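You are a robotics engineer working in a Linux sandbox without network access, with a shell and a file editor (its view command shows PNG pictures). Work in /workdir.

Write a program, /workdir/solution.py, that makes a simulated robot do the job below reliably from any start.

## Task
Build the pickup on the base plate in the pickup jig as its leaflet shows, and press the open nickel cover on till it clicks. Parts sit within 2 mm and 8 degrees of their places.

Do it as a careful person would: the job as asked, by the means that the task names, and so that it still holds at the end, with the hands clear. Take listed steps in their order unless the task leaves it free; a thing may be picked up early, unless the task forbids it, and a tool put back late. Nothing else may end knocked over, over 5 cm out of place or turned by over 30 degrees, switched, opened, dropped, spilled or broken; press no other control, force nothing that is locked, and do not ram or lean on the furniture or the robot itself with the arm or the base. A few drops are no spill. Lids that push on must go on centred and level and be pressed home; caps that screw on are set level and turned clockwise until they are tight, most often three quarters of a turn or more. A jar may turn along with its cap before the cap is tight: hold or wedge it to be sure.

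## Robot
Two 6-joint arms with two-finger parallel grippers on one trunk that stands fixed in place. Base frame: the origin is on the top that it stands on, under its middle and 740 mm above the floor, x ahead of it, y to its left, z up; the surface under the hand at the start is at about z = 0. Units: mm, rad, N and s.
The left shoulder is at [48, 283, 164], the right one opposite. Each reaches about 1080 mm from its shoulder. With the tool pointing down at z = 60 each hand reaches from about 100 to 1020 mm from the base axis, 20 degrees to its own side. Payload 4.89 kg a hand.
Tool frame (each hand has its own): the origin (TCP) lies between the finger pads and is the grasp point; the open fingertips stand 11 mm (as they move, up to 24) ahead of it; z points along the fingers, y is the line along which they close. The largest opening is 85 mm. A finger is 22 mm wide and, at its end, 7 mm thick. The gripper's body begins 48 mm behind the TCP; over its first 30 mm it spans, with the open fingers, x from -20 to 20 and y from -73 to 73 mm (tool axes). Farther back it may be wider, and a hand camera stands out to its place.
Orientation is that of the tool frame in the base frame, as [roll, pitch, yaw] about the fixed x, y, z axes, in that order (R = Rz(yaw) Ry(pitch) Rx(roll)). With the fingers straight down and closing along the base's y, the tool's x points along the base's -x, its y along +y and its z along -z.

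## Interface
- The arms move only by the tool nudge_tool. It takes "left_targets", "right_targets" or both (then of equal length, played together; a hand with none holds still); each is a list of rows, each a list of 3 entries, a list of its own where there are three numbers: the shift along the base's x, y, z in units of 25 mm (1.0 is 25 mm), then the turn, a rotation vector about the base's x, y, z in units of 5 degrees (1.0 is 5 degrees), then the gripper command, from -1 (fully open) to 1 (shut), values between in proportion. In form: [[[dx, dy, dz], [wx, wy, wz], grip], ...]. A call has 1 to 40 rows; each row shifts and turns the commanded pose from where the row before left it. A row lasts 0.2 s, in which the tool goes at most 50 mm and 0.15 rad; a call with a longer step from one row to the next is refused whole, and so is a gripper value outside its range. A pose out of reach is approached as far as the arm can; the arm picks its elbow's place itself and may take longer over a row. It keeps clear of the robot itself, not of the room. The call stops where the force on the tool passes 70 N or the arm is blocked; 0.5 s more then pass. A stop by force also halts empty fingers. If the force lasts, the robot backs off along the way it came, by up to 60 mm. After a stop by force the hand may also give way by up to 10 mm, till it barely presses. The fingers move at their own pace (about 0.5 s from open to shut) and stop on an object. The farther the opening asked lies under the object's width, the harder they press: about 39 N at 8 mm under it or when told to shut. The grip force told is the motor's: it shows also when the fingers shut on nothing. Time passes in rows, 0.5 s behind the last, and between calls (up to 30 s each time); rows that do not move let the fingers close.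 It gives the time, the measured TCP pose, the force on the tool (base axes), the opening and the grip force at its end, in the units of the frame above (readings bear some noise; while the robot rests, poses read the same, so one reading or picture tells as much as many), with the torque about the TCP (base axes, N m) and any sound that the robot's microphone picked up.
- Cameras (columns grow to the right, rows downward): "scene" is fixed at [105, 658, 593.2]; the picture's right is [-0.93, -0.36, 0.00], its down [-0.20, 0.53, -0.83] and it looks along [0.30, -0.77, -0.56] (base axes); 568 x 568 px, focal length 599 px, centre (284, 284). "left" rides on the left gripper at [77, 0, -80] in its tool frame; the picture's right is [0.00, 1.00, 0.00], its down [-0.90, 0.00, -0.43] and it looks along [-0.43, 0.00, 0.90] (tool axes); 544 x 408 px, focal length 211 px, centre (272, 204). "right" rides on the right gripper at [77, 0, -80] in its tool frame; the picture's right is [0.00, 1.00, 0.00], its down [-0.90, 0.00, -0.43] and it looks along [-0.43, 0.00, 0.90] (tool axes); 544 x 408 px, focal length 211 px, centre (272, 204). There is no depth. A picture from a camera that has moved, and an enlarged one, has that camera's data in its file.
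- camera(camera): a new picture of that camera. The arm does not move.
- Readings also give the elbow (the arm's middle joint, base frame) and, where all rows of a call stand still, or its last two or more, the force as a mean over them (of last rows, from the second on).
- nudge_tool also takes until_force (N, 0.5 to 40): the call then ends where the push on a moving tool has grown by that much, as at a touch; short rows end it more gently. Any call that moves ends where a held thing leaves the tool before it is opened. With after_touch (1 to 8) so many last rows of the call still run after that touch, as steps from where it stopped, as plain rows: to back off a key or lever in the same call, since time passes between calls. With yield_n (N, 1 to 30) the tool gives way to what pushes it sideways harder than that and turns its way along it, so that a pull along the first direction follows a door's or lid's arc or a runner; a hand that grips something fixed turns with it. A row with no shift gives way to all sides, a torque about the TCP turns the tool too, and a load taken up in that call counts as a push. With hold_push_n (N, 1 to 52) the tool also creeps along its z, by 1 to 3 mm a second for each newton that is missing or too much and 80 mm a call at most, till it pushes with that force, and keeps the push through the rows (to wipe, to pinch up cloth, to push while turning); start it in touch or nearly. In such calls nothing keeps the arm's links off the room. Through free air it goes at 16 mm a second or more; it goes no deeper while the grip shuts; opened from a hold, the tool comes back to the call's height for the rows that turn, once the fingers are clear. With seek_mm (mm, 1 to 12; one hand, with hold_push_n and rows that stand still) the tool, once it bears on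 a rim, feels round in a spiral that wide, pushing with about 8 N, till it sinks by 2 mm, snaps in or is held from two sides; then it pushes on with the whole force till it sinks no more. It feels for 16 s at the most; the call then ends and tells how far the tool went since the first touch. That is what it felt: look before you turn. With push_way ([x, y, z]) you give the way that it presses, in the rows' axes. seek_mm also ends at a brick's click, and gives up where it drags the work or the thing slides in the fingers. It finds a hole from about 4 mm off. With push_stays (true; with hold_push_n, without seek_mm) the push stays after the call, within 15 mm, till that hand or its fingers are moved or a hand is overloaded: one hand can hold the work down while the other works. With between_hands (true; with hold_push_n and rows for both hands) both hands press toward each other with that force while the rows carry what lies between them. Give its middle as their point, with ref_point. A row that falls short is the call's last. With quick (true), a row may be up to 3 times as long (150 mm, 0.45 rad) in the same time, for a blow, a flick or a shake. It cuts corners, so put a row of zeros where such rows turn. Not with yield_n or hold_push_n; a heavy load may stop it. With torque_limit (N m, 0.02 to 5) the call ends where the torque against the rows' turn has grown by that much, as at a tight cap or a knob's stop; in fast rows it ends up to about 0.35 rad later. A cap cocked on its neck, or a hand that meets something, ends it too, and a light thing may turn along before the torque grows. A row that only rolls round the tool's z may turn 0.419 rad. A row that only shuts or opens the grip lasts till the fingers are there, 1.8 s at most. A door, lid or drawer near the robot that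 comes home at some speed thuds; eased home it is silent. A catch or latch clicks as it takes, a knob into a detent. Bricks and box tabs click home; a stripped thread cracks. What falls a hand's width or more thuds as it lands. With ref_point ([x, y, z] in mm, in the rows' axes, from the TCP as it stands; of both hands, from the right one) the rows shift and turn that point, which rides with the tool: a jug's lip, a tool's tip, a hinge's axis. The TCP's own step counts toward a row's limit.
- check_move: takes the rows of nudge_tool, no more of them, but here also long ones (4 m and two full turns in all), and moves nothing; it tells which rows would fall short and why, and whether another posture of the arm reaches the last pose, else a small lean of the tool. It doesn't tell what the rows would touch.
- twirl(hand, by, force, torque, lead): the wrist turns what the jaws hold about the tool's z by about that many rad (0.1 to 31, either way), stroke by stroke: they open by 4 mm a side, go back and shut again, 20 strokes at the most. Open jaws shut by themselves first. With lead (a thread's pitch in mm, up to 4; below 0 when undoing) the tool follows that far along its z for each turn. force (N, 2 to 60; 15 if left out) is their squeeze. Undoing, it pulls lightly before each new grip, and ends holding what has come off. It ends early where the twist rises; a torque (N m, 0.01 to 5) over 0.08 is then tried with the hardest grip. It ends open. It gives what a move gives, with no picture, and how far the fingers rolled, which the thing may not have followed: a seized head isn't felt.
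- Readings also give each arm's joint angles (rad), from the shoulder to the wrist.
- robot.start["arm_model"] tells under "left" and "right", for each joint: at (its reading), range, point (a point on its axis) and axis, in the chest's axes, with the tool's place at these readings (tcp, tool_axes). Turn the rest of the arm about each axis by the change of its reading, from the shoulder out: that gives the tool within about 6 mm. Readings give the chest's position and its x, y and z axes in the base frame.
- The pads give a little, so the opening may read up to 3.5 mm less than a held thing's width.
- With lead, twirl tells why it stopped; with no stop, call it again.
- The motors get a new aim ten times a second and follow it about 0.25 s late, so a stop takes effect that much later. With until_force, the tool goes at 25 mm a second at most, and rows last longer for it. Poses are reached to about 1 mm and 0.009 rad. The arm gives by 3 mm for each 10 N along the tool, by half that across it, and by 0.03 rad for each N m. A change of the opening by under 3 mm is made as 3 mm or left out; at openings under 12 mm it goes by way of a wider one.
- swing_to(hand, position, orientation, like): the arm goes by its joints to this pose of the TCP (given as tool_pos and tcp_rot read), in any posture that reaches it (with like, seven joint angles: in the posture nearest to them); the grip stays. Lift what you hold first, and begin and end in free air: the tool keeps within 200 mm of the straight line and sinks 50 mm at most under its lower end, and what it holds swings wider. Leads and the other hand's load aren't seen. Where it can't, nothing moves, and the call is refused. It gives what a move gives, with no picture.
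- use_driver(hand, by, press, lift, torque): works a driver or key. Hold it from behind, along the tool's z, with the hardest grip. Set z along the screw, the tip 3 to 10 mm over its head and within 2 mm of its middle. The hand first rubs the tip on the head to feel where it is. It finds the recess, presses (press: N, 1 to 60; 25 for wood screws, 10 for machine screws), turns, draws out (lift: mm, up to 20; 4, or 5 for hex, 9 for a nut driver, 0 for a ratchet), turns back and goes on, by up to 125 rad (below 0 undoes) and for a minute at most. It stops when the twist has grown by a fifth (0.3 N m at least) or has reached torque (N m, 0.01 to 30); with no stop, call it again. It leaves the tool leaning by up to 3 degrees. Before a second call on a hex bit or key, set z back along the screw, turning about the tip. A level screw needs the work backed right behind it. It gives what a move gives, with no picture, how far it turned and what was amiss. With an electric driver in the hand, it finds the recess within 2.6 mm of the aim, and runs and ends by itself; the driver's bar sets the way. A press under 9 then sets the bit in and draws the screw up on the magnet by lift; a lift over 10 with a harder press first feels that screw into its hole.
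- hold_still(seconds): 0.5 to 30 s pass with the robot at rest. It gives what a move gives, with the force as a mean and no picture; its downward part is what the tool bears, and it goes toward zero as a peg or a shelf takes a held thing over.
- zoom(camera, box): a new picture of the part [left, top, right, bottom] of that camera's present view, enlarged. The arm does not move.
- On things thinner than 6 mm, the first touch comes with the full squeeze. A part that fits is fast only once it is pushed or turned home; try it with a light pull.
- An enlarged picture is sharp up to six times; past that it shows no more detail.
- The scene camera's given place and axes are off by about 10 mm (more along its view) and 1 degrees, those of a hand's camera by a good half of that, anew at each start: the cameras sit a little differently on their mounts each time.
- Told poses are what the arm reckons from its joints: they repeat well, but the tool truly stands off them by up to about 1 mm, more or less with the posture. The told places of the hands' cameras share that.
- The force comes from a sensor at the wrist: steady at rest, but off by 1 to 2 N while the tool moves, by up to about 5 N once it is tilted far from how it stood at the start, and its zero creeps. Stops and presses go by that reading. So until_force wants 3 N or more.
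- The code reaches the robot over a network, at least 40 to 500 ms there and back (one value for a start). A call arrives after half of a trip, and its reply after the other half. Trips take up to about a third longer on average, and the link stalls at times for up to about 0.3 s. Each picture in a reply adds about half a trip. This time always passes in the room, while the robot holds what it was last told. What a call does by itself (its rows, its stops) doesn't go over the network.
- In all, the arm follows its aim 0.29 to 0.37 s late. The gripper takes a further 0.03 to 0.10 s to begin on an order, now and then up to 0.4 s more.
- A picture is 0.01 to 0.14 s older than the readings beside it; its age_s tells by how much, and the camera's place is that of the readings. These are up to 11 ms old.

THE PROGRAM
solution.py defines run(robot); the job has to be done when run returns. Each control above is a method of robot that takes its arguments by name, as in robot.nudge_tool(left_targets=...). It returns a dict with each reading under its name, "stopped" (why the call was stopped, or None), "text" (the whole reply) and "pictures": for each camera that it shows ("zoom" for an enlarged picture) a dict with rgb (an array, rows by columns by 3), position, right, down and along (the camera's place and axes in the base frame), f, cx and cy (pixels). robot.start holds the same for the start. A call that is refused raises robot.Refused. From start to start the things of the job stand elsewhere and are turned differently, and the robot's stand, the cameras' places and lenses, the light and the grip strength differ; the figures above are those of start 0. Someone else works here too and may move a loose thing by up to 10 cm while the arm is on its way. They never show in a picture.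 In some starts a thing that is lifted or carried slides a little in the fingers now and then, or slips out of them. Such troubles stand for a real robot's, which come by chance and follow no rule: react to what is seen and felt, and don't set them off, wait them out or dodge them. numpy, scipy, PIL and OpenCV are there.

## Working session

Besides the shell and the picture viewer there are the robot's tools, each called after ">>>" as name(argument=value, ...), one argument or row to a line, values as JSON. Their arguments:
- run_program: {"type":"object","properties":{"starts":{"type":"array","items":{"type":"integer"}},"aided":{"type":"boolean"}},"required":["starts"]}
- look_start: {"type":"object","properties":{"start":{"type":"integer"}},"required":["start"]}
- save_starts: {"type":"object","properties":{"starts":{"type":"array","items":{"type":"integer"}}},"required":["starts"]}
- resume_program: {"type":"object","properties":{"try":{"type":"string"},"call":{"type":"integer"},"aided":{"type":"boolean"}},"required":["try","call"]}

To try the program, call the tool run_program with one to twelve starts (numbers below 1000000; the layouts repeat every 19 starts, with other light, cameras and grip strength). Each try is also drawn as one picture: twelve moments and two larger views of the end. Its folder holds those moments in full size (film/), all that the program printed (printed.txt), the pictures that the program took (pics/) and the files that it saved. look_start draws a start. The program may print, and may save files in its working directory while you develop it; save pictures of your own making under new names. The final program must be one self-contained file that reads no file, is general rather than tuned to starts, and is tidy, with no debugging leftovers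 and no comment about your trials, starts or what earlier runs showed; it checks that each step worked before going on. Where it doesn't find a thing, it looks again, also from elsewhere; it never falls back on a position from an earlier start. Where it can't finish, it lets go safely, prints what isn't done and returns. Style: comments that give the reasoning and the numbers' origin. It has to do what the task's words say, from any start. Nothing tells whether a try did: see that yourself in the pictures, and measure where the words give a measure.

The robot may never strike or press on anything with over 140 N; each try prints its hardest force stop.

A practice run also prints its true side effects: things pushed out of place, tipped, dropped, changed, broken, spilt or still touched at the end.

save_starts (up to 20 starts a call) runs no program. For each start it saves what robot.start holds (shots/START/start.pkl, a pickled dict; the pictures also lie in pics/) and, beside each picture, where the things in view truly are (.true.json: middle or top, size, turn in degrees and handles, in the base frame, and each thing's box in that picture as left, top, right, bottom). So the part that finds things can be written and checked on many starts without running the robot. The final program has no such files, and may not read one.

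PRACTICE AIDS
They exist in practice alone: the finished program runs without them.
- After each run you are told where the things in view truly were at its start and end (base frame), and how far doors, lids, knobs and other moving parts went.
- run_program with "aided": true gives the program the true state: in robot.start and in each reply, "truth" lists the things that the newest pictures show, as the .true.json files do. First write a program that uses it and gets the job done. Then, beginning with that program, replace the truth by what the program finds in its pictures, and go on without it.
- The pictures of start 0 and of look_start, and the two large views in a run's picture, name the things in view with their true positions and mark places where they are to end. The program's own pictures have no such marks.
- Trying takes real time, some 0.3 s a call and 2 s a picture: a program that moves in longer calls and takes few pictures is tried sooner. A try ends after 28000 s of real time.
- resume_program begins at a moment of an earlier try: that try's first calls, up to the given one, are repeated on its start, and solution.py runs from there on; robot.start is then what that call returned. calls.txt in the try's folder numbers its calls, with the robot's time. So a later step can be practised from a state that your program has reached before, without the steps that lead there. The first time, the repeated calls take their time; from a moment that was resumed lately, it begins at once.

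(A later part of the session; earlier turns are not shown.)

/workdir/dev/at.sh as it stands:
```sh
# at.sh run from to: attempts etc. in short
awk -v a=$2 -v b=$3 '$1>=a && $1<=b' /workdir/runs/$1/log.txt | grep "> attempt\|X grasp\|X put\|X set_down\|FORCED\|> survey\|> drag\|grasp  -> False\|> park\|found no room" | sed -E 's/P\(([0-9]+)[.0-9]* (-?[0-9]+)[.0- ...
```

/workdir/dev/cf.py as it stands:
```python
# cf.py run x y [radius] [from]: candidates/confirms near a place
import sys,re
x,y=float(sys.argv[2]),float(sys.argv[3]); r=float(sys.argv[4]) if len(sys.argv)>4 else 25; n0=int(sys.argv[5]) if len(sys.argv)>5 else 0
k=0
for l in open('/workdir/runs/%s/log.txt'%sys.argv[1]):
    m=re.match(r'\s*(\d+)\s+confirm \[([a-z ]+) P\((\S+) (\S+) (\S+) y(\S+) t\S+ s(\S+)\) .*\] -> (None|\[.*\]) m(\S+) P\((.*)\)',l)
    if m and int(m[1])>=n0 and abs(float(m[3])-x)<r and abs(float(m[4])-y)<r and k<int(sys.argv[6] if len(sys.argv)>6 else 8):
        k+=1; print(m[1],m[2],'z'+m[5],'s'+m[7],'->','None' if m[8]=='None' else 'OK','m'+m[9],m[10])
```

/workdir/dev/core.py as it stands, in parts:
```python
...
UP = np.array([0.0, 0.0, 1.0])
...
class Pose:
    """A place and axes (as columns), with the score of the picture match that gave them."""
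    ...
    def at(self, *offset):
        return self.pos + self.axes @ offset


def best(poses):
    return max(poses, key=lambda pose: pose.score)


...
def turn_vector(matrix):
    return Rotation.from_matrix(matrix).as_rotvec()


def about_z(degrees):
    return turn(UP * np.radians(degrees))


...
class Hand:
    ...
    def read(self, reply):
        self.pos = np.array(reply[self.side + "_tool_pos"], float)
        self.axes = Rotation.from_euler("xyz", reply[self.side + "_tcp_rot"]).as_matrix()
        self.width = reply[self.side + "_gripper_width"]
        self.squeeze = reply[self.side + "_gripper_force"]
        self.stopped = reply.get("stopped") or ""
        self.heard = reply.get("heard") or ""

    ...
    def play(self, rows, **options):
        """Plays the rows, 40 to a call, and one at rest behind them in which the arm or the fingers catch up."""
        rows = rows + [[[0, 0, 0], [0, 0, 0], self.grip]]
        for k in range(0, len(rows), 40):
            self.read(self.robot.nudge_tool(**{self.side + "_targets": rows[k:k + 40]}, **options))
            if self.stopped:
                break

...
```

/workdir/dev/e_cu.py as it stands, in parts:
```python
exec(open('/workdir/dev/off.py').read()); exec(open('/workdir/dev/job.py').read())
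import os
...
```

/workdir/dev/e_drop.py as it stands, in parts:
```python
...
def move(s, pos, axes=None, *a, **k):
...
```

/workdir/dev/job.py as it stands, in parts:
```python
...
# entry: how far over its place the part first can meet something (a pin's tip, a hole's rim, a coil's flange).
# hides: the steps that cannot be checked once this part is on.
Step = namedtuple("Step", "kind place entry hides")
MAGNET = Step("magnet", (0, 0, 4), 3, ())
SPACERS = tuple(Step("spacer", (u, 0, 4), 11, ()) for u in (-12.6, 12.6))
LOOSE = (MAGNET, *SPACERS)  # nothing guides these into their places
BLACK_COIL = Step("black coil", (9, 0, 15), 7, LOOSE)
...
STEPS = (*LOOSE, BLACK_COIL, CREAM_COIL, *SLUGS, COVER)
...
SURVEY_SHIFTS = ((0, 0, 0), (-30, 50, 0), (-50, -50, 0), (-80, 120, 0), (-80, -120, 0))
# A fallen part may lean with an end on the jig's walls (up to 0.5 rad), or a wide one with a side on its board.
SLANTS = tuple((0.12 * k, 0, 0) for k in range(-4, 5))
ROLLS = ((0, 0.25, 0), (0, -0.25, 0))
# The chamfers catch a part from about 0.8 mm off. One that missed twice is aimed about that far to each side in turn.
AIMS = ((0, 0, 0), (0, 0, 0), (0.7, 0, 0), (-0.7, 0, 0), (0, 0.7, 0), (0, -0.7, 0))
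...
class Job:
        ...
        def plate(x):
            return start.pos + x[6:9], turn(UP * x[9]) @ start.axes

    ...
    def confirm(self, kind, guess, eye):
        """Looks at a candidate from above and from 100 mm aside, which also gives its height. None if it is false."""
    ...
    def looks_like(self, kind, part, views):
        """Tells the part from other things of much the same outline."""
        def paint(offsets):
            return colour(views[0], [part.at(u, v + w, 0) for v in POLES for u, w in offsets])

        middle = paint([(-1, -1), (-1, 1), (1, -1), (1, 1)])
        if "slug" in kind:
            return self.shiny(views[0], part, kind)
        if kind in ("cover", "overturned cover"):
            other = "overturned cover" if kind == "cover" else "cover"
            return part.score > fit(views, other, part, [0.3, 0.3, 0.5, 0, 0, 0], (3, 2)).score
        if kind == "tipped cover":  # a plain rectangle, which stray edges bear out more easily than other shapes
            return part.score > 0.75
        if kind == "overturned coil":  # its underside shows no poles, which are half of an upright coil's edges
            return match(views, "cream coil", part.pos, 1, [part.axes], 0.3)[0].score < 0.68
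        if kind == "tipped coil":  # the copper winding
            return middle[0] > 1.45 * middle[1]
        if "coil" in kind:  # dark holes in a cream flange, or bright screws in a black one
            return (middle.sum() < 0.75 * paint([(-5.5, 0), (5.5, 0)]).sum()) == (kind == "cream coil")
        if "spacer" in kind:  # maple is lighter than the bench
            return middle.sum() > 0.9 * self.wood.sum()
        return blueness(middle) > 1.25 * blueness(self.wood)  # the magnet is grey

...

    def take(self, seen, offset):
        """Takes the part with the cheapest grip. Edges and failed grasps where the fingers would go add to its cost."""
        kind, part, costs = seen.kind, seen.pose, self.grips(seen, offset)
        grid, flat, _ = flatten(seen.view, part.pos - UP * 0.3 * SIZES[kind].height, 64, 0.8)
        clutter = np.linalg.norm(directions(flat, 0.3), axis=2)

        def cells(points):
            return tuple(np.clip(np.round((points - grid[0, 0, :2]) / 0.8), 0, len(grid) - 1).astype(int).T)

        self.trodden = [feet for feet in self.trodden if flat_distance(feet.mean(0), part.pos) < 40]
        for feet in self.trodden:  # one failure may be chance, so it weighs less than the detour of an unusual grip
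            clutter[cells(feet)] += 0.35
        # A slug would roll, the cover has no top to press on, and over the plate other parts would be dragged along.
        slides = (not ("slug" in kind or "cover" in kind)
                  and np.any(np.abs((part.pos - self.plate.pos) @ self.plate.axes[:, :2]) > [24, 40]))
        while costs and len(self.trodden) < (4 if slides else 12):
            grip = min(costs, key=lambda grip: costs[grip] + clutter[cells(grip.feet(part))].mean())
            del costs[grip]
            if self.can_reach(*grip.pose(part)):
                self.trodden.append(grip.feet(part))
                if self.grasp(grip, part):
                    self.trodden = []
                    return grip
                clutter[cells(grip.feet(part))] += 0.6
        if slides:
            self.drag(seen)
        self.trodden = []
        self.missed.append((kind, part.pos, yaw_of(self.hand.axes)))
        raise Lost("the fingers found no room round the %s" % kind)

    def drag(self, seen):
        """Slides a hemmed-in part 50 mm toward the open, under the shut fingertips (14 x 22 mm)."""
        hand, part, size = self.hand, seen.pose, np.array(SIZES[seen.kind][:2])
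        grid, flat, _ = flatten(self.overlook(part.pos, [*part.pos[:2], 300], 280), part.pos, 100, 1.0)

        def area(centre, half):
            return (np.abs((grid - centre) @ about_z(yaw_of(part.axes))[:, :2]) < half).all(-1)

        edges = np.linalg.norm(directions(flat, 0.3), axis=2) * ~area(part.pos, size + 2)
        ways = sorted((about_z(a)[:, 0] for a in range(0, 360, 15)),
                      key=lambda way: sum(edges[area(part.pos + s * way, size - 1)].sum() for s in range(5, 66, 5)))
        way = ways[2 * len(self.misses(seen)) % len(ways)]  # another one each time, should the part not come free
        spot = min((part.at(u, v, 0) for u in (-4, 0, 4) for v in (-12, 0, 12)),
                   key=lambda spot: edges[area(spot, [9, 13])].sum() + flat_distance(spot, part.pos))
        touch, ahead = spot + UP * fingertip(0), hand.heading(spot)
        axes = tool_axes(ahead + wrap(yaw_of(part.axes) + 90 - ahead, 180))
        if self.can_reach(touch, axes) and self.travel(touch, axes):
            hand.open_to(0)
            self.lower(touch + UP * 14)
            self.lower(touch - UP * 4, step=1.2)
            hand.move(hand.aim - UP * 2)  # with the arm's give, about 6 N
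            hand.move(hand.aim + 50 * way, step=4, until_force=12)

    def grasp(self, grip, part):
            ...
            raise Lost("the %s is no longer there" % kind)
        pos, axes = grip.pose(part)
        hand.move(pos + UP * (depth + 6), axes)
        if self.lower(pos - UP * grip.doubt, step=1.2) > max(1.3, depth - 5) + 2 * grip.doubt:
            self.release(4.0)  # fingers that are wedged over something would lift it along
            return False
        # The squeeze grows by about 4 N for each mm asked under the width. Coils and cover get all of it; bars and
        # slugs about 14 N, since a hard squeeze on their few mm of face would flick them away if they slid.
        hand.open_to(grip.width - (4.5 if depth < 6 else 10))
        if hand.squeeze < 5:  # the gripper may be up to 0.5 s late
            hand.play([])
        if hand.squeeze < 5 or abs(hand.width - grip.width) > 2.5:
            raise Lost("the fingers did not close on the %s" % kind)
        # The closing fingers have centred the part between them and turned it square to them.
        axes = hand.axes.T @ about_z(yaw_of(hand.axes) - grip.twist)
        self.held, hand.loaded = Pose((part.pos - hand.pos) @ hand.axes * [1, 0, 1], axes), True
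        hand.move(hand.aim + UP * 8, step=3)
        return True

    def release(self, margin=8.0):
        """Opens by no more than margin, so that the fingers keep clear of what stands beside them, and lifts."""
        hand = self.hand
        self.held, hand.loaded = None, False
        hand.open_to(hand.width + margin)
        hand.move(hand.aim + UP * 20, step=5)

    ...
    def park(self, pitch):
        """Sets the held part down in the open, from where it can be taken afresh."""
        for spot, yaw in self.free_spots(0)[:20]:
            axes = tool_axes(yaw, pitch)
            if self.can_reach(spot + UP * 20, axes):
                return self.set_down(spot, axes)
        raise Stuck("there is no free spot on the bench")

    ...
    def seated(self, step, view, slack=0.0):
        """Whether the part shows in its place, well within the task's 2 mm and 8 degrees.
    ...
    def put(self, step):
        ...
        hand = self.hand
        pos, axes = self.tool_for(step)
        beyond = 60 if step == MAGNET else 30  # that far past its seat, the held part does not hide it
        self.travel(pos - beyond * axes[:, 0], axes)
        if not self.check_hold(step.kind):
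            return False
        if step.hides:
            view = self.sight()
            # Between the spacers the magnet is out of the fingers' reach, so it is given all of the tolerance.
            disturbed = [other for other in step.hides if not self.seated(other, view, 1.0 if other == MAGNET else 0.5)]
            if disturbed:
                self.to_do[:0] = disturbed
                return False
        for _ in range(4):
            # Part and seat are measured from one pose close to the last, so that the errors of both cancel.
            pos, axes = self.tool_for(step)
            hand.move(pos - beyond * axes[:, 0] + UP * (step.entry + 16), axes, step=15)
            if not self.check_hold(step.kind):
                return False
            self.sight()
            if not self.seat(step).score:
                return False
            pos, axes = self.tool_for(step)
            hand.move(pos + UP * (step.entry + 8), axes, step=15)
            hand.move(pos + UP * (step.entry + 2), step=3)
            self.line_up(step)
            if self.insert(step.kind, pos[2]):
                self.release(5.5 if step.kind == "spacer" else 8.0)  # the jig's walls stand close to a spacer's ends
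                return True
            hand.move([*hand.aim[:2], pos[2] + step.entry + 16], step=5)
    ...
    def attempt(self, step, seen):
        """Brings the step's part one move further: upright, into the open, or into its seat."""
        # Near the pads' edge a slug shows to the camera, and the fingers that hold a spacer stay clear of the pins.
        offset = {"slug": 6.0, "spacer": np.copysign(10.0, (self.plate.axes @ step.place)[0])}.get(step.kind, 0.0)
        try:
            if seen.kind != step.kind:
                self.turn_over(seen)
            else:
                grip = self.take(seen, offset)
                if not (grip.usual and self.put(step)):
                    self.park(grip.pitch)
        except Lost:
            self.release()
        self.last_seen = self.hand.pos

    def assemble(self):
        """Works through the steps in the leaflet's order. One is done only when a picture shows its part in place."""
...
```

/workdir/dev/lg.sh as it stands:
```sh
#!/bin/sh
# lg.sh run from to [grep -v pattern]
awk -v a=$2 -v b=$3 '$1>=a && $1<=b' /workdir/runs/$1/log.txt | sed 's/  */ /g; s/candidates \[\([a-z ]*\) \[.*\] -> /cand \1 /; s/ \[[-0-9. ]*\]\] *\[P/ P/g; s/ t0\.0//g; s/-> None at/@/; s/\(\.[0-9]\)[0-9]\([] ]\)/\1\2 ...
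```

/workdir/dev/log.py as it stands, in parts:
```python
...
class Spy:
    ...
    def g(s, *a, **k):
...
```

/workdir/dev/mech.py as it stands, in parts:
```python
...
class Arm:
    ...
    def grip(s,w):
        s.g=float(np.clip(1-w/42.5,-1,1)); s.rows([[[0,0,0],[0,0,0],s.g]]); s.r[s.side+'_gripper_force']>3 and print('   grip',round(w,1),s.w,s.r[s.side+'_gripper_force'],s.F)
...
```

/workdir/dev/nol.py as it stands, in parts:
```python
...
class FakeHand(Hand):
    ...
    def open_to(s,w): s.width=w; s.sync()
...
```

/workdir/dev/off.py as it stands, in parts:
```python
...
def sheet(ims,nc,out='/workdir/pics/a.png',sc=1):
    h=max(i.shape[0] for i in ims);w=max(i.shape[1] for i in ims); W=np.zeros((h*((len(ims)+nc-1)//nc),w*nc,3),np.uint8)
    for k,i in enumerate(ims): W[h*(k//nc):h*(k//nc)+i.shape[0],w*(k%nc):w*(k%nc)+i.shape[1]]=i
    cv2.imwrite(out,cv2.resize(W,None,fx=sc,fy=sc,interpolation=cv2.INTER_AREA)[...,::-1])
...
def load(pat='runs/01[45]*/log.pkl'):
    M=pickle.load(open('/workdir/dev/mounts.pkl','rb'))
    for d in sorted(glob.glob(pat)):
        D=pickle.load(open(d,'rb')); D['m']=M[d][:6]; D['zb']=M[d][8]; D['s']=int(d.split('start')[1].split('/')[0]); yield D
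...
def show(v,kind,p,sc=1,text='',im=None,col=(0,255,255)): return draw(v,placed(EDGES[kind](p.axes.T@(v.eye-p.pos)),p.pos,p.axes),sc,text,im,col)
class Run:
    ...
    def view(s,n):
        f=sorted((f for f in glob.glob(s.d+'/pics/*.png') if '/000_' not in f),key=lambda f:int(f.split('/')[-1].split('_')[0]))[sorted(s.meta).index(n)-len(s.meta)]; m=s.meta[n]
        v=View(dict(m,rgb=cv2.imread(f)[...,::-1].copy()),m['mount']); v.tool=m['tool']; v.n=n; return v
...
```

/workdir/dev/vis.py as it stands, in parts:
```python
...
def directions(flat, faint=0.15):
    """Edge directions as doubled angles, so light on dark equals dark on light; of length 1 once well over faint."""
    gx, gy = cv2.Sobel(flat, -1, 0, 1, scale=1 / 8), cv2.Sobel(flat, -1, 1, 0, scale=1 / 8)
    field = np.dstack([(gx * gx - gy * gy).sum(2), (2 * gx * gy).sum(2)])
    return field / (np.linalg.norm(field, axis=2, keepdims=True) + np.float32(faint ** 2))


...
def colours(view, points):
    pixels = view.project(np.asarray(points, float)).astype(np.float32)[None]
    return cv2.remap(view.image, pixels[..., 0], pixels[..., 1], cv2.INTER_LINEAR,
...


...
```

```bash
cd /workdir; cp dev/job.py dev/old/job_c3b.py; python - <<'EOF'
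s=open('dev/job.py').read()
def rep(a,b):
    global s
    assert s.count(a)==1,a
    s=s.replace(a,b)
rep('''        if kind == "tipped coil":  # the copper winding
            return middle[0] > 1.45 * middle[1]
''','''        if kind == "tipped coil":  # the copper winding is redder than wood, where glare does not whiten it
            red, green, _ = colours(views[0], [part.at(u, v, 0) for u in (-2, 0, 2) for v in range(-30, 31, 2)]).T + 5
            return np.percentile(red / green, 85) > 1.22 * self.wood[0] / self.wood[1]
''')
rep('''        hand.open_to(grip.width - (4.5 if depth < 6 else 10))
        if hand.squeeze < 5:  # the gripper may be up to 0.5 s late
            hand.play([])
        if hand.squeeze < 5''','''        for _ in range(4):
            hand.open_to(grip.width - (4.5 if depth < 6 else 10))
            if hand.squeeze < 5:  # the gripper may be up to 0.5 s late
                hand.play([])
            if hand.width < grip.width + 2.5:
                break
            hand.open_to(grip.opening)  # the fingers have met something wider, on which the part lies
            hand.move(hand.aim + UP * 1.3)
        if hand.squeeze < 5''')
rep('''SPACERS = tuple(Step("spacer", (u, 0, 4), 11, ()) for u in (-12.6, 12.6))
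''','''SPACERS = (Step("spacer", (-12.6, 0, 4), 11, (MAGNET,)), Step("spacer", (12.6, 0, 4), 11, ()))
''')
rep('''# hides: the steps that cannot be checked once this part is on.''','''# hides: the steps that cannot be checked or set right once this part is on.''')
rep('''            # Between the spacers the magnet is out of the fingers' reach, so it is given all of the tolerance.
            disturbed = [other for other in step.hides if not self.seated(other, view, 1.0 if other == MAGNET else 0.5)]
''','''            # Between the spacers the magnet is out of the fingers' reach, so there it is given all of the tolerance.
            disturbed = [other for other in step.hides
                         if not self.seated(other, view, 1.0 if (other, step) == (MAGNET, BLACK_COIL) else 0.5)]
''')
rep('''        slides = (not ("slug" in kind or "cover" in kind)
                  and np.any(np.abs((part.pos - self.plate.pos) @ self.plate.axes[:, :2]) > [24, 40]))
''','''        slides = not ("slug" in kind or "cover" in kind or self.over_plate(part.pos))
''')
rep('''    def take(self, seen, offset):''','''    def over_plate(self, points):
        """Whether the points lie over the base plate or within 3 mm of it."""
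        return (np.abs((points - self.plate.pos) @ self.plate.axes[:, :2]) < [23.6, 39.4]).all(-1)

    def take(self, seen, offset):''')
rep('''        edges = np.linalg.norm(directions(flat, 0.3), axis=2) * ~area(part.pos, size + 2)
''','''        edges = np.linalg.norm(directions(flat, 0.3), axis=2) * ~area(part.pos, size + 2) + self.over_plate(grid)
''')
rep('''for u in (-4, 0, 4) for v in (-12, 0, 12)),''','''for u in (-6, -3, 0, 3, 6) for v in (-12, 0, 12)),''')
rep('''# A fallen part may lean with an end on the jig's walls (up to 0.5 rad), or a wide one with a side on its board.
SLANTS = tuple((0.12 * k, 0, 0) for k in range(-4, 5))
ROLLS = ((0, 0.25, 0), (0, -0.25, 0))
''','''# A fallen part may lean with an end on the jig's walls (up to 0.5 rad), a wide one with a side or corner on its board.
SLANTS = tuple((0.12 * k, 0, 0) for k in range(-4, 5))
ROLLS = tuple(product((-0.15, 0, 0.15), (-0.25, 0.25), (0,)))
''')
open('dev/job.py','w').write(s)
EOF
awk 'length>120' dev/job.py; python dev/cf.py 077_start310 382 -48 25 815 10
cat > dev/reconf2.py <<'EOF'
# reconf2.py run n1,n2,...: repeats these confirms offline with the present job.py, and draws them
exec(open('/workdir/dev/off.py').read()); exec(open('/workdir/dev/job.py').read())
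import re
d=sys.argv[1]; ns=[int(x) for x in sys.argv[2].split(',')]
R=Run(d); j=Job.__new__(Job); st=[e for e in R.ev if e[0]=='state'][-1][2]; j.wood=np.array(st['wood']); j.plate=Pose(st['plate'][0],np.eye(3)); j.bench=j.plate.pos[2]-26; j.to_do=list(STEPS); j.coil=j.plate; j.surveys=0
class H: base=np.array([60,-420.])
j.hand=H; f0=fit; F=[]
def fit(v,*a): r=f0(v,*a); (len(v)==2 and F.append(r)); return r
m0=match; M=[]
def match(*a,**k): r=m0(*a,**k); M.append(r[0]); return r
ims=[]
for l in R.log:
    m=re.match(r' *(\d+) +confirm \[(.*?) P\((\S+) (\S+) (\S+) y(\S+) t(\S+) s\S+ \[(\S+) (\S+) (\S+)\]\]',l)
    if not m or int(m[1]) not in ns: continue
    n=int(m[1]); k=m[2]; g=[float(x) for x in m.groups()[2:]]; vs=[R.view(n-2),R.view(n)]; it=iter(vs); j.overlook=lambda *a: next(it); F.clear(); M.clear()
    t=time.time(); r=j.confirm(k,Pose(g[:3],about_z(g[3])),np.array(g[5:])); p=F[0]; b=best(M)
    print(n,k,bool(r),'guess',g[:4],'match %.2f'%b.score,b.pos,turn_vector(about_z(-g[3])@b.axes),'fit %.2f'%p.score,p.pos,turn_vector(about_z(-g[3])@p.axes),'%.1fs'%(time.time()-t))
    ims+=[show(v,k,p) for v in vs]
sheet(ims,4,sc=.55)
EOF
```

```text
826 cover z17.32 s0.84 -> None m0.70 387.49 -53.72 24.38 y-43.1 t18.6 s0.34
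830 overturned cover z31.32 s0.79 -> None m0.59 390.19 -50.98 23.40 y-43.0 t14.8 s0.33
834 tipped cover z41.52 s0.74 -> None m0.55 381.93 -44.36 40.84 y-43.9 t12.4 s0.37
838 tipped cover z41.52 s0.66 -> None m0.53 392.80 -57.35 38.79 y-43.2 t18.5 s0.41
842 cover z17.32 s0.84 -> None m0.70 387.57 -53.01 26.21 y-43.1 t18.3 s0.35
846 overturned cover z31.32 s0.79 -> None m0.58 390.25 -50.92 24.58 y-43.1 t15.5 s0.30
858 tipped cover z41.52 s0.74 -> None m0.54 383.01 -44.10 44.70 y-43.8 t12.0 s0.33
948 cover z17.32 s0.63 -> None m0.65 387.87 -53.46 21.82 y-43.1 t11.3 s0.39
1018 cover z17.32 s0.63 -> None m0.73 387.44 -54.13 25.48 y-43.0 t14.1 s0.35
1034 tipped cover z41.52 s0.68 -> None m0.60 392.63 -57.44 39.19 y-43.8 t27.3 s0.50
```

```bash
cd /workdir; python dev/reconf2.py 077_start310 826,842,948,1018; python - <<'EOF'
import pickle
ev=pickle.load(open('/workdir/runs/077_start310/ev.pkl','rb'))
T=[e for e in ev if e[0]=='truth' and e[1]>820]
for t in T[0][2]:
    if 'cover' in t['name']: print(t)
EOF
```

```text
826 cover False guess [387.9, -53.4, 17.32, -44.0] match 0.70 [388.24 -53.62  24.32] [-0.    0.25  0.  ] fit 0.34 [387.49 -53.72  24.39] [0.01 0.32 0.02] 5.1s
842 cover False guess [387.9, -53.4, 17.32, -44.0] match 0.70 [387.64 -53.62  24.32] [-0.    0.25  0.  ] fit 0.35 [387.57 -53.02  26.21] [0.   0.32 0.02] 4.9s
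948 cover False guess [390.39, -49.94, 17.32, -44.0] match 0.65 [387.65 -52.52  20.82] [-0.    0.25  0.  ] fit 0.39 [387.86 -53.45  21.76] [-0.01  0.2   0.02] 5.0s
1018 cover False guess [386.39, -52.94, 17.32, -44.0] match 0.73 [387.81 -53.83  24.32] [-0.    0.25  0.  ] fit 0.34 [387.45 -54.13  25.53] [-0.02  0.25  0.02] 5.2s
{'name': 'open nickel cover', 'centre': [382.0, -48.0, 18.0], 'size': [73.0, 40.0, 17.0], 'yaw': 47.0, 'tilt': 34, 'foot_top_z': [0.0, 37.0]}
```

View /workdir/pics/a.png

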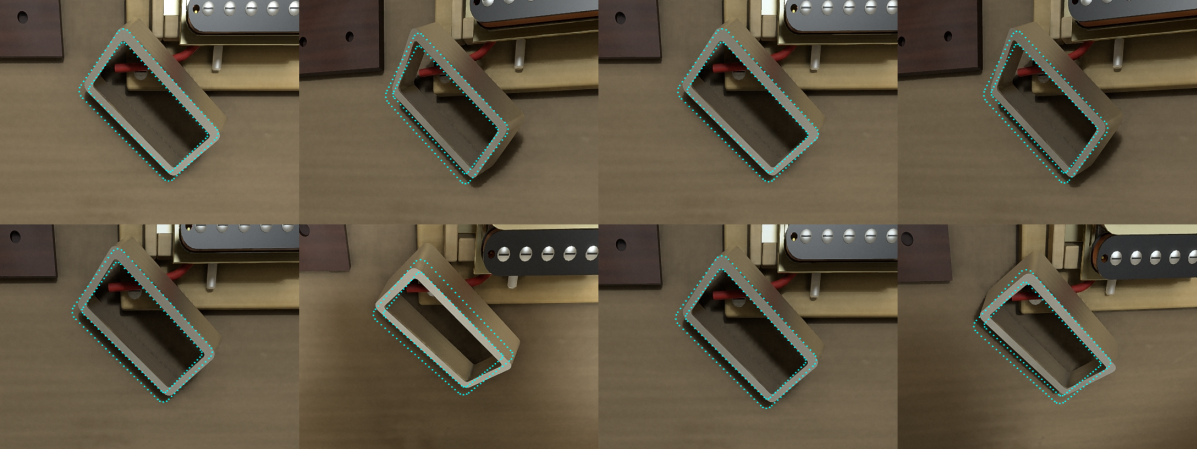

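```bash
cd /workdir; python - <<'EOF'
s=open('dev/job.py').read()
def rep(a,b):
    global s
    assert s.count(a)==1,a
    s=s.replace(a,b)
rep('''# A fallen part may lean with an end on the jig's walls (up to 0.5 rad), a wide one with a side or corner on its board.
''','''# A fallen part may lean on the jig's board or walls: with an end (up to 0.5 rad) or, a wide one, with a side (0.6).
''')
rep('''ROLLS = tuple(product((-0.15, 0, 0.15), (-0.25, 0.25), (0,)))''','''ROLLS = tuple((0, 0.2 * k, 0) for k in (-3, -2, -1, 1, 2, 3))''')
open('dev/job.py','w').write(s)
EOF
python dev/reconf2.py 077_start310 826,830,948,1018; python dev/cf.py 077_start307 0 0 2000 590 6;  python dev/reconf2.py 077_start307 605,609,687,695
```

```text
826 cover True guess [387.9, -53.4, 17.32, -44.0] match 0.95 [386.44 -52.42  24.32] [-0.   0.6  0. ] fit 0.84 [386.51 -52.33  26.06] [-0.01  0.59  0.02] 5.0s
830 overturned cover False guess [387.9, -53.4, 31.32, -44.0] match 0.60 [390.11 -51.86  20.82] [-0.   0.2  0. ] fit 0.47 [389.56 -51.2   20.23] [-0.01  0.21  0.02] 4.7s
948 cover True guess [390.39, -49.94, 17.32, -44.0] match 0.95 [386.36 -52.27  27.82] [-0.01  0.6   0.03] fit 1.00 [386.54 -52.31  25.47] [-0.    0.58  0.02] 4.8s
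1018 cover True guess [386.39, -52.94, 17.32, -44.0] match 0.95 [386.61 -52.63  24.32] [-0.   0.6  0. ] fit 1.00 [386.51 -52.61  26.36] [-0.01  0.59  0.02] 4.8s
605 tipped coil z17.56 s0.72 -> None m0.80 144.62 60.13 16.18 y-85.7 t1.7 s0.90
609 tipped coil z17.56 s0.72 -> None m0.79 144.15 60.23 14.48 y-85.4 t4.5 s0.81
613 tipped coil z17.56 s0.61 -> None m0.58 141.95 -78.14 21.47 y-27.3 t8.5 s0.42
617 overturned coil z24.86 s0.61 -> None m0.53 253.13 80.50 9.79 y0.1 t15.4 s0.42
621 cream coil z40.86 s0.87 -> None m0.84 294.06 51.05 40.36 y-0.4 t0.5 s0.94
625 tipped coil z17.56 s0.77 -> None m0.08 410.18 62.45 56.69 y-66.6 t20.6 s0.03
605 tipped coil True guess [148.0, 59.6, 17.56, -88.0] match 0.80 [145.6   60.2   17.56] [0.   0.   0.03] fit 0.90 [144.63  60.13  16.22] [0.02 0.01 0.04] 2.8s
609 tipped coil True guess [148.0, 59.6, 17.56, -88.0] match 0.79 [144.4   60.2   17.56] [0.12 0.   0.03] fit 0.81 [144.15  60.23  14.5 ] [ 0.08 -0.01  0.04] 2.8s
687 tipped coil False guess [141.72, -63.72, 47.56, -28.0] match 0.64 [138.11 -73.4   17.56] [0. 0. 0.] fit 0.58 [137.24 -73.45  17.56] [0.   0.01 0.01] 2.8s
695 tipped coil True guess [143.72, 60.28, 17.56, -84.0] match 0.78 [144.32  59.68  17.56] [ 0.    0.   -0.03] fit 0.89 [144.48  60.15  16.54] [ 0.01 -0.   -0.03] 2.7s
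```

```bash
cd /workdir; cat > dev/e_r1.py <<'EOF'

def exp(job):
    ST['cap']=200; job.to_do=[SPACERS[0]]; job.held=None; job.hand.loaded=False; job.release(); job.last_seen=job.hand.pos; job.assemble()
EOF
sed -n 160,170p runs/077_start300/calls.txt | cut -c1-150; python dev/res.py 077_start300 165 dev/e_r1.py
```

```text
160 270.8 s zoom
161 272.4 s nudge_tool
162 272.7 s zoom
163 273.1 s zoom
164 274.8 s nudge_tool
165 276.1 s nudge_tool
166 277.3 s nudge_tool
167 279.4 s nudge_tool
168 279.6 s check_move
169 281.1 s nudge_tool
170 281.4 s zoom
```

>>> resume_program(
  try="077_start300",
  call=165,
  aided=true,
)

```text
start 300: the program ran to its end; ended at 602 s after 201 calls; force stops 0; side effects: none; picture: runs/078_start300/film.png
truly, at the start (base frame, mm): bar magnet middle [322.0, 155.0, 16.0], turned -90.0 degrees; maple spacer middle [278.0, 150.0, 16.0], turned -90.0 degrees; maple spacer middle [362.0, 150.0, 16.0], turned -90.0 degrees; cream slug coil middle [405.0, 27.0, 6.0], turned -83.0 degrees; black screw coil middle [328.0, -263.0, 6.0], turned 146.0 degrees; pole slug middle [233.0, 62.0, 7.0], turned 19.0 degrees; open nickel cover middle [449.0, -63.0, 9.0], turned 41.0 degrees; pickup leaflet middle [624.0, -86.0, 133.0], turned -91.0 degrees; cracked bridge middle [355.0, -350.0, 8.0], turned -90.0 degrees; brass tuner washer middle [400.0, 340.0, 15.0], turned -90.0 degrees; brass thumb screw middle [320.0, -447.0, 62.0], turned -90.0 degrees; brass tuner washer middle [400.0, 380.0, 15.0], turned -90.0 degrees; pickup base plate middle [341.0, -13.0, 24.0], turned -90.0 degrees; ukulele tuner middle [319.0, 318.0, 21.0], turned -90.0 degrees; brass tuner washer middle [400.0, 420.0, 15.0], turned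 -90.0 degrees; ukulele tuner middle [319.0, 368.0, 21.0], turned -90.0 degrees
truly, at the end (base frame, mm): bar magnet middle [226.0, -9.0, 2.0], turned 38.0 degrees; maple spacer middle [278.0, 150.0, 16.0], turned -90.0 degrees; maple spacer middle [235.0, -18.0, 2.0], turned 38.0 degrees; cream slug coil middle [405.0, 27.0, 6.0], turned -83.0 degrees; black screw coil middle [328.0, -263.0, 6.0], turned 146.0 degrees; pole slug middle [233.0, 62.0, 7.0], turned 19.0 degrees; open nickel cover middle [449.0, -63.0, 9.0], turned 41.0 degrees; pickup base plate middle [341.0, -12.0, 24.0], turned -90.0 degrees; ukulele tuner middle [319.0, 318.0, 21.0], turned -90.0 degrees; ukulele tuner middle [319.0, 368.0, 21.0], turned -90.0 degrees; pickup leaflet middle [624.0, -86.0, 133.0], turned -91.0 degrees; brass tuner washer middle [400.0, 340.0, 15.0], turned -90.0 degrees; brass tuner washer middle [400.0, 380.0, 15.0], turned -90.0 degrees; ukulele tuner middle [319.0, 418.0, 21.0], turned -90.0 degrees
        ^^^^^^^^^^^^^^^^^^^^^^^^^^^^^
RuntimeError: dev cap
 calls 201 t 601.5 retries 1
```

```bash
cd /workdir; W=170 sh dev/lg.sh 078_start300 0 130 | head -120
```

```text
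 0 begin
 2 open_to [68.5] @ [322.9 0.5 67.2] F [-0.5 0.2 0.1] w 68.5 q 0.0 
 5 cand spacer [[P(332.5 -0.6 34.1 y-0.0 s0.80) P(348.5 -0.6 34.1 y-0.0 s0.66) [316.2 3.5 370.2]]]
 9 confirm [spacer P(332.5 -0.6 34.1 y-0.0 s0.80) [316.2 3.5 370.2]] -> [spacer P(332.5 -0.0 33.7 y-1.0 t3.5 s0.86) V7 False] m0.8 P(332.5 -0.0 33.7 y-1.0 t3.5 s0.86)
 9 > attempt [spacer(-12.6, 0) [spacer P(332.5 -0.0 33.7 y-1.0 t3.5 s0.86) V7 False]] t=287
 10 > grasp [G(90,-12,-7) P(332.5 -0.0 33.7 y-1.0 t3.5 s0.86)] t=287
 13 open_to [17.0] @ [332.6 -1.9 95.7] F [-0.4 0.4 0.4] w 17.6 q 0.1 
 14 match spacer d[-0.9 0.0 0.0] s0.9 fit P(331.5 -0.0 33.7 y-0.8 t3.5 s0.91)
 15 lower [[331.4 -1.8 68.4]] -> 0.3 at [331.9 -2.4 68.8] F [-0.9 0.6 0.5] w 17.3 q 0.0 
 16 match spacer d[0.0 0.6 0.0] s0.9 fit P(331.4 0.1 33.7 y-0.8 t3.5 s0.93)
 18 lower [[331.4 -1.6 53.0]] -> 0.5 at [331.8 -1.5 53.6] F [-0.2 0.6 0.6] w 17.6 q 0.1 
 19 open_to [3.5] @ [331.9 -1.5 53.8] F [-0.1 0.3 0.9] w 12.5 q 24.0 
 20 open_to [17.0] @ [331.8 -1.5 53.7] F [-0.4 0.3 0.5] w 16.8 q 0.0 
 22 open_to [3.5] @ [331.9 -1.9 55.6] F [1.8 0.9 1.4] w 8.0 q 23.1 
 23 take -> G(90,-12,-7)
 23 > park [-12] t=310
 23 > survey [] t=310
 42 free_spots [0] -> [[[225.1 -9.6 0.1] -52.1] [[225.1 -19.6 0.1] -52.9] [[225.1 -29.6 0.1] -53.7] [[215.1 -9.6 0.1] -53.2] [[215.1 -19.6 0.1] -53.9] [[215.1 -29.6 0.1] 
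 43 > set_down [[225.1 -9.6 0.1] R(y-52.2 t12.0)] t=334
 46 lower [[225.1 -9.6 45.9]] -> -0.1 at [225.6 -10.1 45.8] F [-0.4 0.1 -0.4] w 8.0 q 22.6 
 47 lower [[225.1 -9.6 23.9] 3.0 0.8] -> 1.5 at [225.9 -10.3 25.4] F [-0.7 -0.1 0.1] w 8.0 q 23.6 STOP
 48 open_to [16.0] @ [225.9 -10.3 25.4] F [-0.8 0.1 0.1] w 16.0 q 0.1 
 53 match spacer d[0.3 1.2 0.0] s0.34
 53 seated [spacer(-12.6, 0) V53] -> False
 55 cand spacer [[P(227.5 -13.2 4.1 y36.0 s0.89) [229.7 -5.6 370.1]]]
 59 confirm [spacer P(227.5 -13.2 4.1 y36.0 s0.89) [229.7 -5.6 370.1]] -> [spacer P(227.3 -12.2 4.1 y37.8 s1.00) V57 True] m0.9 P(227.2 -12.2 4.9 y37.9 t1.1 s1.00)
 59 > attempt [spacer(-12.6, 0) [spacer P(227.3 -12.2 4.1 y37.8 s1.00) V57 True]] t=363
 60 > grasp [G(0,0,-10) P(227.3 -12.2 4.1 y37.8 s1.00)] t=363
 63 open_to [63.0] @ [219.7 -18.6 94.3] F [-0.8 0.5 -0.6] w 62.7 q 0.0 
 64 match spacer d[-0.6 0.3 0.0] s0.9 fit P(226.8 -11.9 4.1 y37.9 s1.00)
 65 lower [[218.9 -18.0 33.1]] -> 0.5 at [219.4 -18.6 33.7] F [-0.9 0.5 0.1] w 62.7 q 0.1 
 66 match spacer d[-0.3 0.0 0.0] s0.9 fit P(226.6 -11.7 4.1 y38.0 s1.00)
 68 lower [[218.7 -17.9 19.7]] -> -0.0 at [219.5 -18.4 19.7] F [-0.5 0.5 -0.6] w 62.7 q 0.1 
 69 open_to [49.5] @ [219.4 -18.2 19.9] F [-0.5 0.4 0.2] w 54.1 q 14.4 
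 70 take -> G(0,0,-10)
 70 > put [spacer(-12.6, 0)] t=383
 74 match spacer d[1.5 0.0 0.0] s0.8 fit P(353.3 0.3 78.8 y-0.6 t0.3 s0.91)
 75 match magnet d[-2.4 -0.6 0.0] s0.7 fit P(332.8 -0.4 30.1 y0.1 s0.86)
 75 seated [magnet(0, 0) V75 0.5] -> False
 75 put -> False
 75 > park [0] t=387
 75 free_spots [0] -> [[[225.1 -9.6 0.1] -52.1] [[225.1 -19.6 0.1] -52.9] [[225.1 -29.6 0.1] -53.7] [[215.1 -9.6 0.1] -53.2] [[215.1 -19.6 0.1] -53.9] [[215.1 -29.6 0.1] 
 76 > set_down [[225.1 -9.6 0.1] R(y-52.2)] t=387
 79 lower [[225.1 -9.6 39.9]] -> 0.9 at [225.1 -9.7 40.9] F [-0.7 0.2 0.1] w 54.1 q 14.1 
 80 lower [[225.1 -9.6 17.9] 3.0 0.8] -> 2.0 at [225.1 -9.8 20.0] F [-0.8 0.0 0.4] w 54.1 q 14.5 STOP
 81 open_to [62.1] @ [225.1 -9.8 20.0] F [-0.7 0.4 0.1] w 62.4 q 0.0 
 88 cand magnet []
 88 cand tipped magnet []
 88 cand magnet [[P(332.0 -0.6 34.1 y-0.0 s0.85) P(335.0 13.4 18.1 y-0.0 s0.64) P(326.0 58.4 4.1 y88.0 s0.64) [228.3 -5.5 369.7]]]
 92 confirm [magnet P(332.0 -0.6 34.1 y-0.0 s0.85) [228.3 -5.5 369.7]] -> [magnet P(332.6 -0.6 30.1 y0.2 s0.95) V90 True] m0.8 P(332.6 -0.8 28.7 y0.2 t2.4 s0.88)
 92 > attempt [magnet(0, 0) [magnet P(332.6 -0.6 30.1 y0.2 s0.95) V90 True]] t=418
 93 > grasp [G(-90,0,0) P(332.6 -0.6 30.1 y0.2 s0.95)] t=418
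 96 open_to [21.5] @ [332.3 -0.3 94.8] F [-1.0 0.2 -0.1] w 21.6 q 0.0 
 97 match magnet d[0.6 -0.3 0.0] s0.8 fit P(333.2 -0.9 30.1 y0.1 s0.92)
 98 lower [[333.2 -0.9 63.1]] -> -0.2 at [333.3 0.0 62.9] F [-0.9 0.4 0.4] w 21.6 q 0.0 
 99 match magnet d[0.0 0.3 0.0] s0.8 fit P(333.3 -0.8 30.1 y0.2 s0.78)
 101 lower [[333.3 -0.8 49.7]] -> 0.2 at [333.0 -1.7 50.0] F [-0.4 0.6 0.3] w 21.6 q 0.0 
 102 open_to [8.0] @ [333.0 -1.7 49.9] F [-0.5 0.4 0.3] w 12.5 q 17.5 
 103 take -> G(-90,0,0)
 103 > put [magnet(0, 0)] t=438
 107 match magnet d[0.9 -0.3 0.0] s0.8 fit P(335.7 -60.1 74.6 y0.1 t0.7 s0.74)
 109 match magnet d[0.0 0.6 0.0] s0.8 fit P(334.6 -58.9 49.3 y0.1 t0.9 s0.72)
 110 put -> False
 110 > park [0] t=444
 110 free_spots [0] -> [[[225.1 -9.6 0.1] -52.1] [[225.1 -19.6 0.1] -52.9] [[225.1 -29.6 0.1] -53.7] [[215.1 -9.6 0.1] -53.2] [[215.1 -19.6 0.1] -53.9] [[215.1 -29.6 0.1]
 111 > set_down [[225.1 -9.6 0.1] R(y-52.2)] t=444
 115 lower [[225.1 -9.6 44.1]] -> -0.0 at [225.4 -9.5 44.1] F [-0.9 0.1 -0.1] w 12.5 q 17.2 
 116 lower [[225.1 -9.6 22.1] 3.0 0.8] -> 5.5 at [225.5 -9.9 27.7] F [-1.1 0.1 0.6] w 12.5 q 17.6 STOP
 117 open_to [20.5] @ [225.5 -10.0 27.7] F [-0.4 -0.1 -0.3] w 20.8 q 0.1 
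 122 match magnet d[-1.5 1.5 0.0] s0.20
 122 seated [magnet(0, 0) V122] -> False
 124 cand magnet [[P(226.3 -8.6 4.1 y40.0 s0.92) [228.7 -5.9 369.9]]]
 128 confirm [magnet P(226.3 -8.6 4.1 y40.0 s0.92) [228.7 -5.9 369.9]] -> [magnet P(226.6 -8.7 4.1 y40.1 s0.60) V126 True] m0.9 P(226.5 -8.7 6.7 y39.7 t6.8 s0.83)
 128 > attempt [magnet(0, 0) [magnet P(226.6 -8.7 4.1 y40.1 s0.60) V126 True]] t=473
 129 > grasp [G(-90,0,0) P(226.6 -8.7 4.1 y40.1 s0.60)] t=473
```

```bash
cd /workdir; python - <<'EOF'
s=open('dev/job.py').read()
def rep(a,b):
    global s
    assert s.count(a)==1,a
    s=s.replace(a,b)
rep('''                    self.park(grip.pitch)
        except Lost:''','''                    self.park(grip.pitch)
                    if step != self.to_do[0]:  # the part stays there meanwhile, on a spot that the tiles show as free
                        self.tiles = []
        except Lost:''')
open('dev/job.py','w').write(s)
EOF
cat > dev/e_r1.py <<'EOF'

_seated=Job.seated
def seated(s,step,*a):
    r=_seated(s,step,*a)
    if r and step==SPACERS[0]: ST['cap']=ST['n']
    return r
Job.seated=seated
def exp(job):
    ST['cap']=250; job.to_do=list(STEPS[1:]); job.insertions[MAGNET]=1; job.held=None; job.hand.loaded=False; job.release(); job.last_seen=job.hand.pos; job.assemble()
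EOF
python dev/res.py 077_start300 165 dev/e_r1.py
```

```text
(no output)
```

>>> resume_program(
  try="077_start300",
  call=165,
  aided=true,
)

```text
start 300: the program ran to its end; ended at 511 s after 148 calls; force stops 0; side effects: none; picture: runs/079_start300/film.png
truly, at the start (base frame, mm): bar magnet middle [322.0, 155.0, 16.0], turned -90.0 degrees; maple spacer middle [278.0, 150.0, 16.0], turned -90.0 degrees; maple spacer middle [362.0, 150.0, 16.0], turned -90.0 degrees; cream slug coil middle [405.0, 27.0, 6.0], turned -83.0 degrees; black screw coil middle [328.0, -263.0, 6.0], turned 146.0 degrees; pole slug middle [233.0, 62.0, 7.0], turned 19.0 degrees; open nickel cover middle [449.0, -63.0, 9.0], turned 41.0 degrees; pickup leaflet middle [624.0, -86.0, 133.0], turned -91.0 degrees; cracked bridge middle [355.0, -350.0, 8.0], turned -90.0 degrees; brass tuner washer middle [400.0, 340.0, 15.0], turned -90.0 degrees; brass thumb screw middle [320.0, -447.0, 62.0], turned -90.0 degrees; brass tuner washer middle [400.0, 380.0, 15.0], turned -90.0 degrees; pickup base plate middle [341.0, -13.0, 24.0], turned -90.0 degrees; ukulele tuner middle [319.0, 318.0, 21.0], turned -90.0 degrees; brass tuner washer middle [400.0, 420.0, 15.0], turned -90.0 degrees; ukulele tuner middle [319.0, 368.0, 21.0], turned -90.0 degrees
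truly, at the end (base frame, mm): bar magnet middle [336.0, 0.0, 28.0], turned -90.0 degrees; maple spacer middle [322.0, 1.0, 28.0], turned 91.0 degrees; maple spacer middle [217.0, 1.0, 2.0], turned 45.0 degrees; cream slug coil middle [405.0, 27.0, 6.0], turned -83.0 degrees; black screw coil middle [328.0, -263.0, 6.0], turned 146.0 degrees; pole slug middle [259.0, -114.0, 7.0], turned -82.0 degrees; pole slug middle [269.0, -76.0, 7.0], turned -82.0 degrees; pole slug middle [391.0, -154.0, 7.0], turned 27.0 degrees; pole slug middle [275.0, 34.0, 7.0], turned 26.0 degrees; pole slug middle [233.0, 62.0, 7.0], turned 19.0 degrees; open nickel cover middle [449.0, -63.0, 9.0], turned 41.0 degrees; pickup leaflet middle [624.0, -86.0, 133.0], turned -91.0 degrees; pickup base plate middle [341.0, -12.0, 24.0], turned -90.0 degrees; brass tuner washer middle [400.0, 340.0, 15.0], turned -90.0 degrees; ukulele tuner middle [319.0, 318.0, 21.0], turned -90.0 degrees
        ^^^^^^^^^^^^^^^^^^^^^^^^^^^^^
RuntimeError: dev cap
 calls 148 t 510.6 retries 2
```

```bash
cd /workdir; W=1500 sh dev/at.sh 079_start300 0 200; cat > dev/e_r2.py <<'EOF'

_seated=Job.seated
def seated(s,step,*a):
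    r=_seated(s,step,*a)
    if r and step==SPACERS[1]: ST['cap']=ST['n']
    return r
Job.seated=seated
def exp(job):
    ST['cap']=280; job.to_do=list(STEPS[2:]); job.held=None; job.hand.loaded=False; job.release(); job.last_seen=job.hand.pos; job.assemble()
EOF
python dev/res.py 077_start303 236 dev/e_r2.py
```

```text
 9 A spacer 332,0,33 y-1 t3 False; 23 > park [-12]; 23 SURV; 59 A spacer 226,-12,4 y38 t0 True; 75 > park [0]; 78 X set_down part slipped out of the fingers'); 83 A magnet 336,-1,30 y-0 t0 True; 117 A spacer 277,149,18 y0 t0 True;
```

>>> resume_program(
  try="077_start303",
  call=236,
  aided=true,
)

```text
start 303: the program ran to its end; ended at 838 s after 281 calls; force stops 0; side effects: none; picture: runs/080_start303/film.png
truly, at the start (base frame, mm): bar magnet middle [327.0, 48.0, 16.0], turned -79.0 degrees; maple spacer middle [279.0, 52.0, 16.0], turned -89.0 degrees; maple spacer middle [362.0, 50.0, 16.0], turned -90.0 degrees; cream slug coil middle [478.0, -15.0, 6.0], turned -151.0 degrees; black screw coil middle [241.0, -98.0, 6.0], turned 21.0 degrees; pole slug middle [400.0, -211.0, 7.0], turned -148.0 degrees; open nickel cover middle [488.0, -145.0, 9.0], turned -78.0 degrees; pickup leaflet middle [629.0, -100.0, 133.0], turned -90.0 degrees; brass tuner washer middle [400.0, 240.0, 15.0], turned -90.0 degrees; brass tuner washer middle [400.0, 280.0, 15.0], turned -90.0 degrees; brass tuner washer middle [400.0, 320.0, 15.0], turned -90.0 degrees; resonator leaflet middle [629.0, -700.0, 133.0], turned -90.0 degrees; cracked bridge middle [355.0, -450.0, 8.0], turned -90.0 degrees; ukulele tuner middle [319.0, 218.0, 21.0], turned -90.0 degrees; white bone nut middle [465.0, 375.0, 5.0], turned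 -90.0 degrees; brass tuner washer middle [400.0, 360.0, 15.0], turned -90.0 degrees
truly, at the end (base frame, mm): bar magnet middle [337.0, -101.0, 28.0], turned 90.0 degrees; maple spacer middle [363.0, -101.0, 12.0], turned -90.0 degrees; maple spacer middle [325.0, -100.0, 28.0], turned 89.0 degrees; cream slug coil middle [478.0, -15.0, 6.0], turned -151.0 degrees; black screw coil middle [241.0, -98.0, 6.0], turned 21.0 degrees; pole slug middle [406.0, -78.0, 7.0], turned 116.0 degrees; pole slug middle [419.0, -102.0, 7.0], turned 160.0 degrees; pole slug middle [400.0, -22.0, 7.0], turned -73.0 degrees; pole slug middle [400.0, -211.0, 7.0], turned -148.0 degrees; open nickel cover middle [488.0, -145.0, 9.0], turned -78.0 degrees; pickup base plate middle [341.0, -114.0, 24.0], turned -90.0 degrees; pickup leaflet middle [629.0, -100.0, 133.0], turned -90.0 degrees; cracked bridge middle [355.0, -450.0, 8.0], turned -90.0 degrees; ukulele tuner middle [319.0, 218.0, 21.0], turned -90.0 degrees; brass tuner washer middle [400.0, 240.0, 15.0], turned -90.0 degrees; brass thumb screw middle [320.0, -547.0, 62.0], turned -90.0 degrees
        ^^^^^^^^^^^^^^^^^^^^^^^^^^^^^
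RuntimeError: dev cap
 calls 281 t 837.6 retries 5
```

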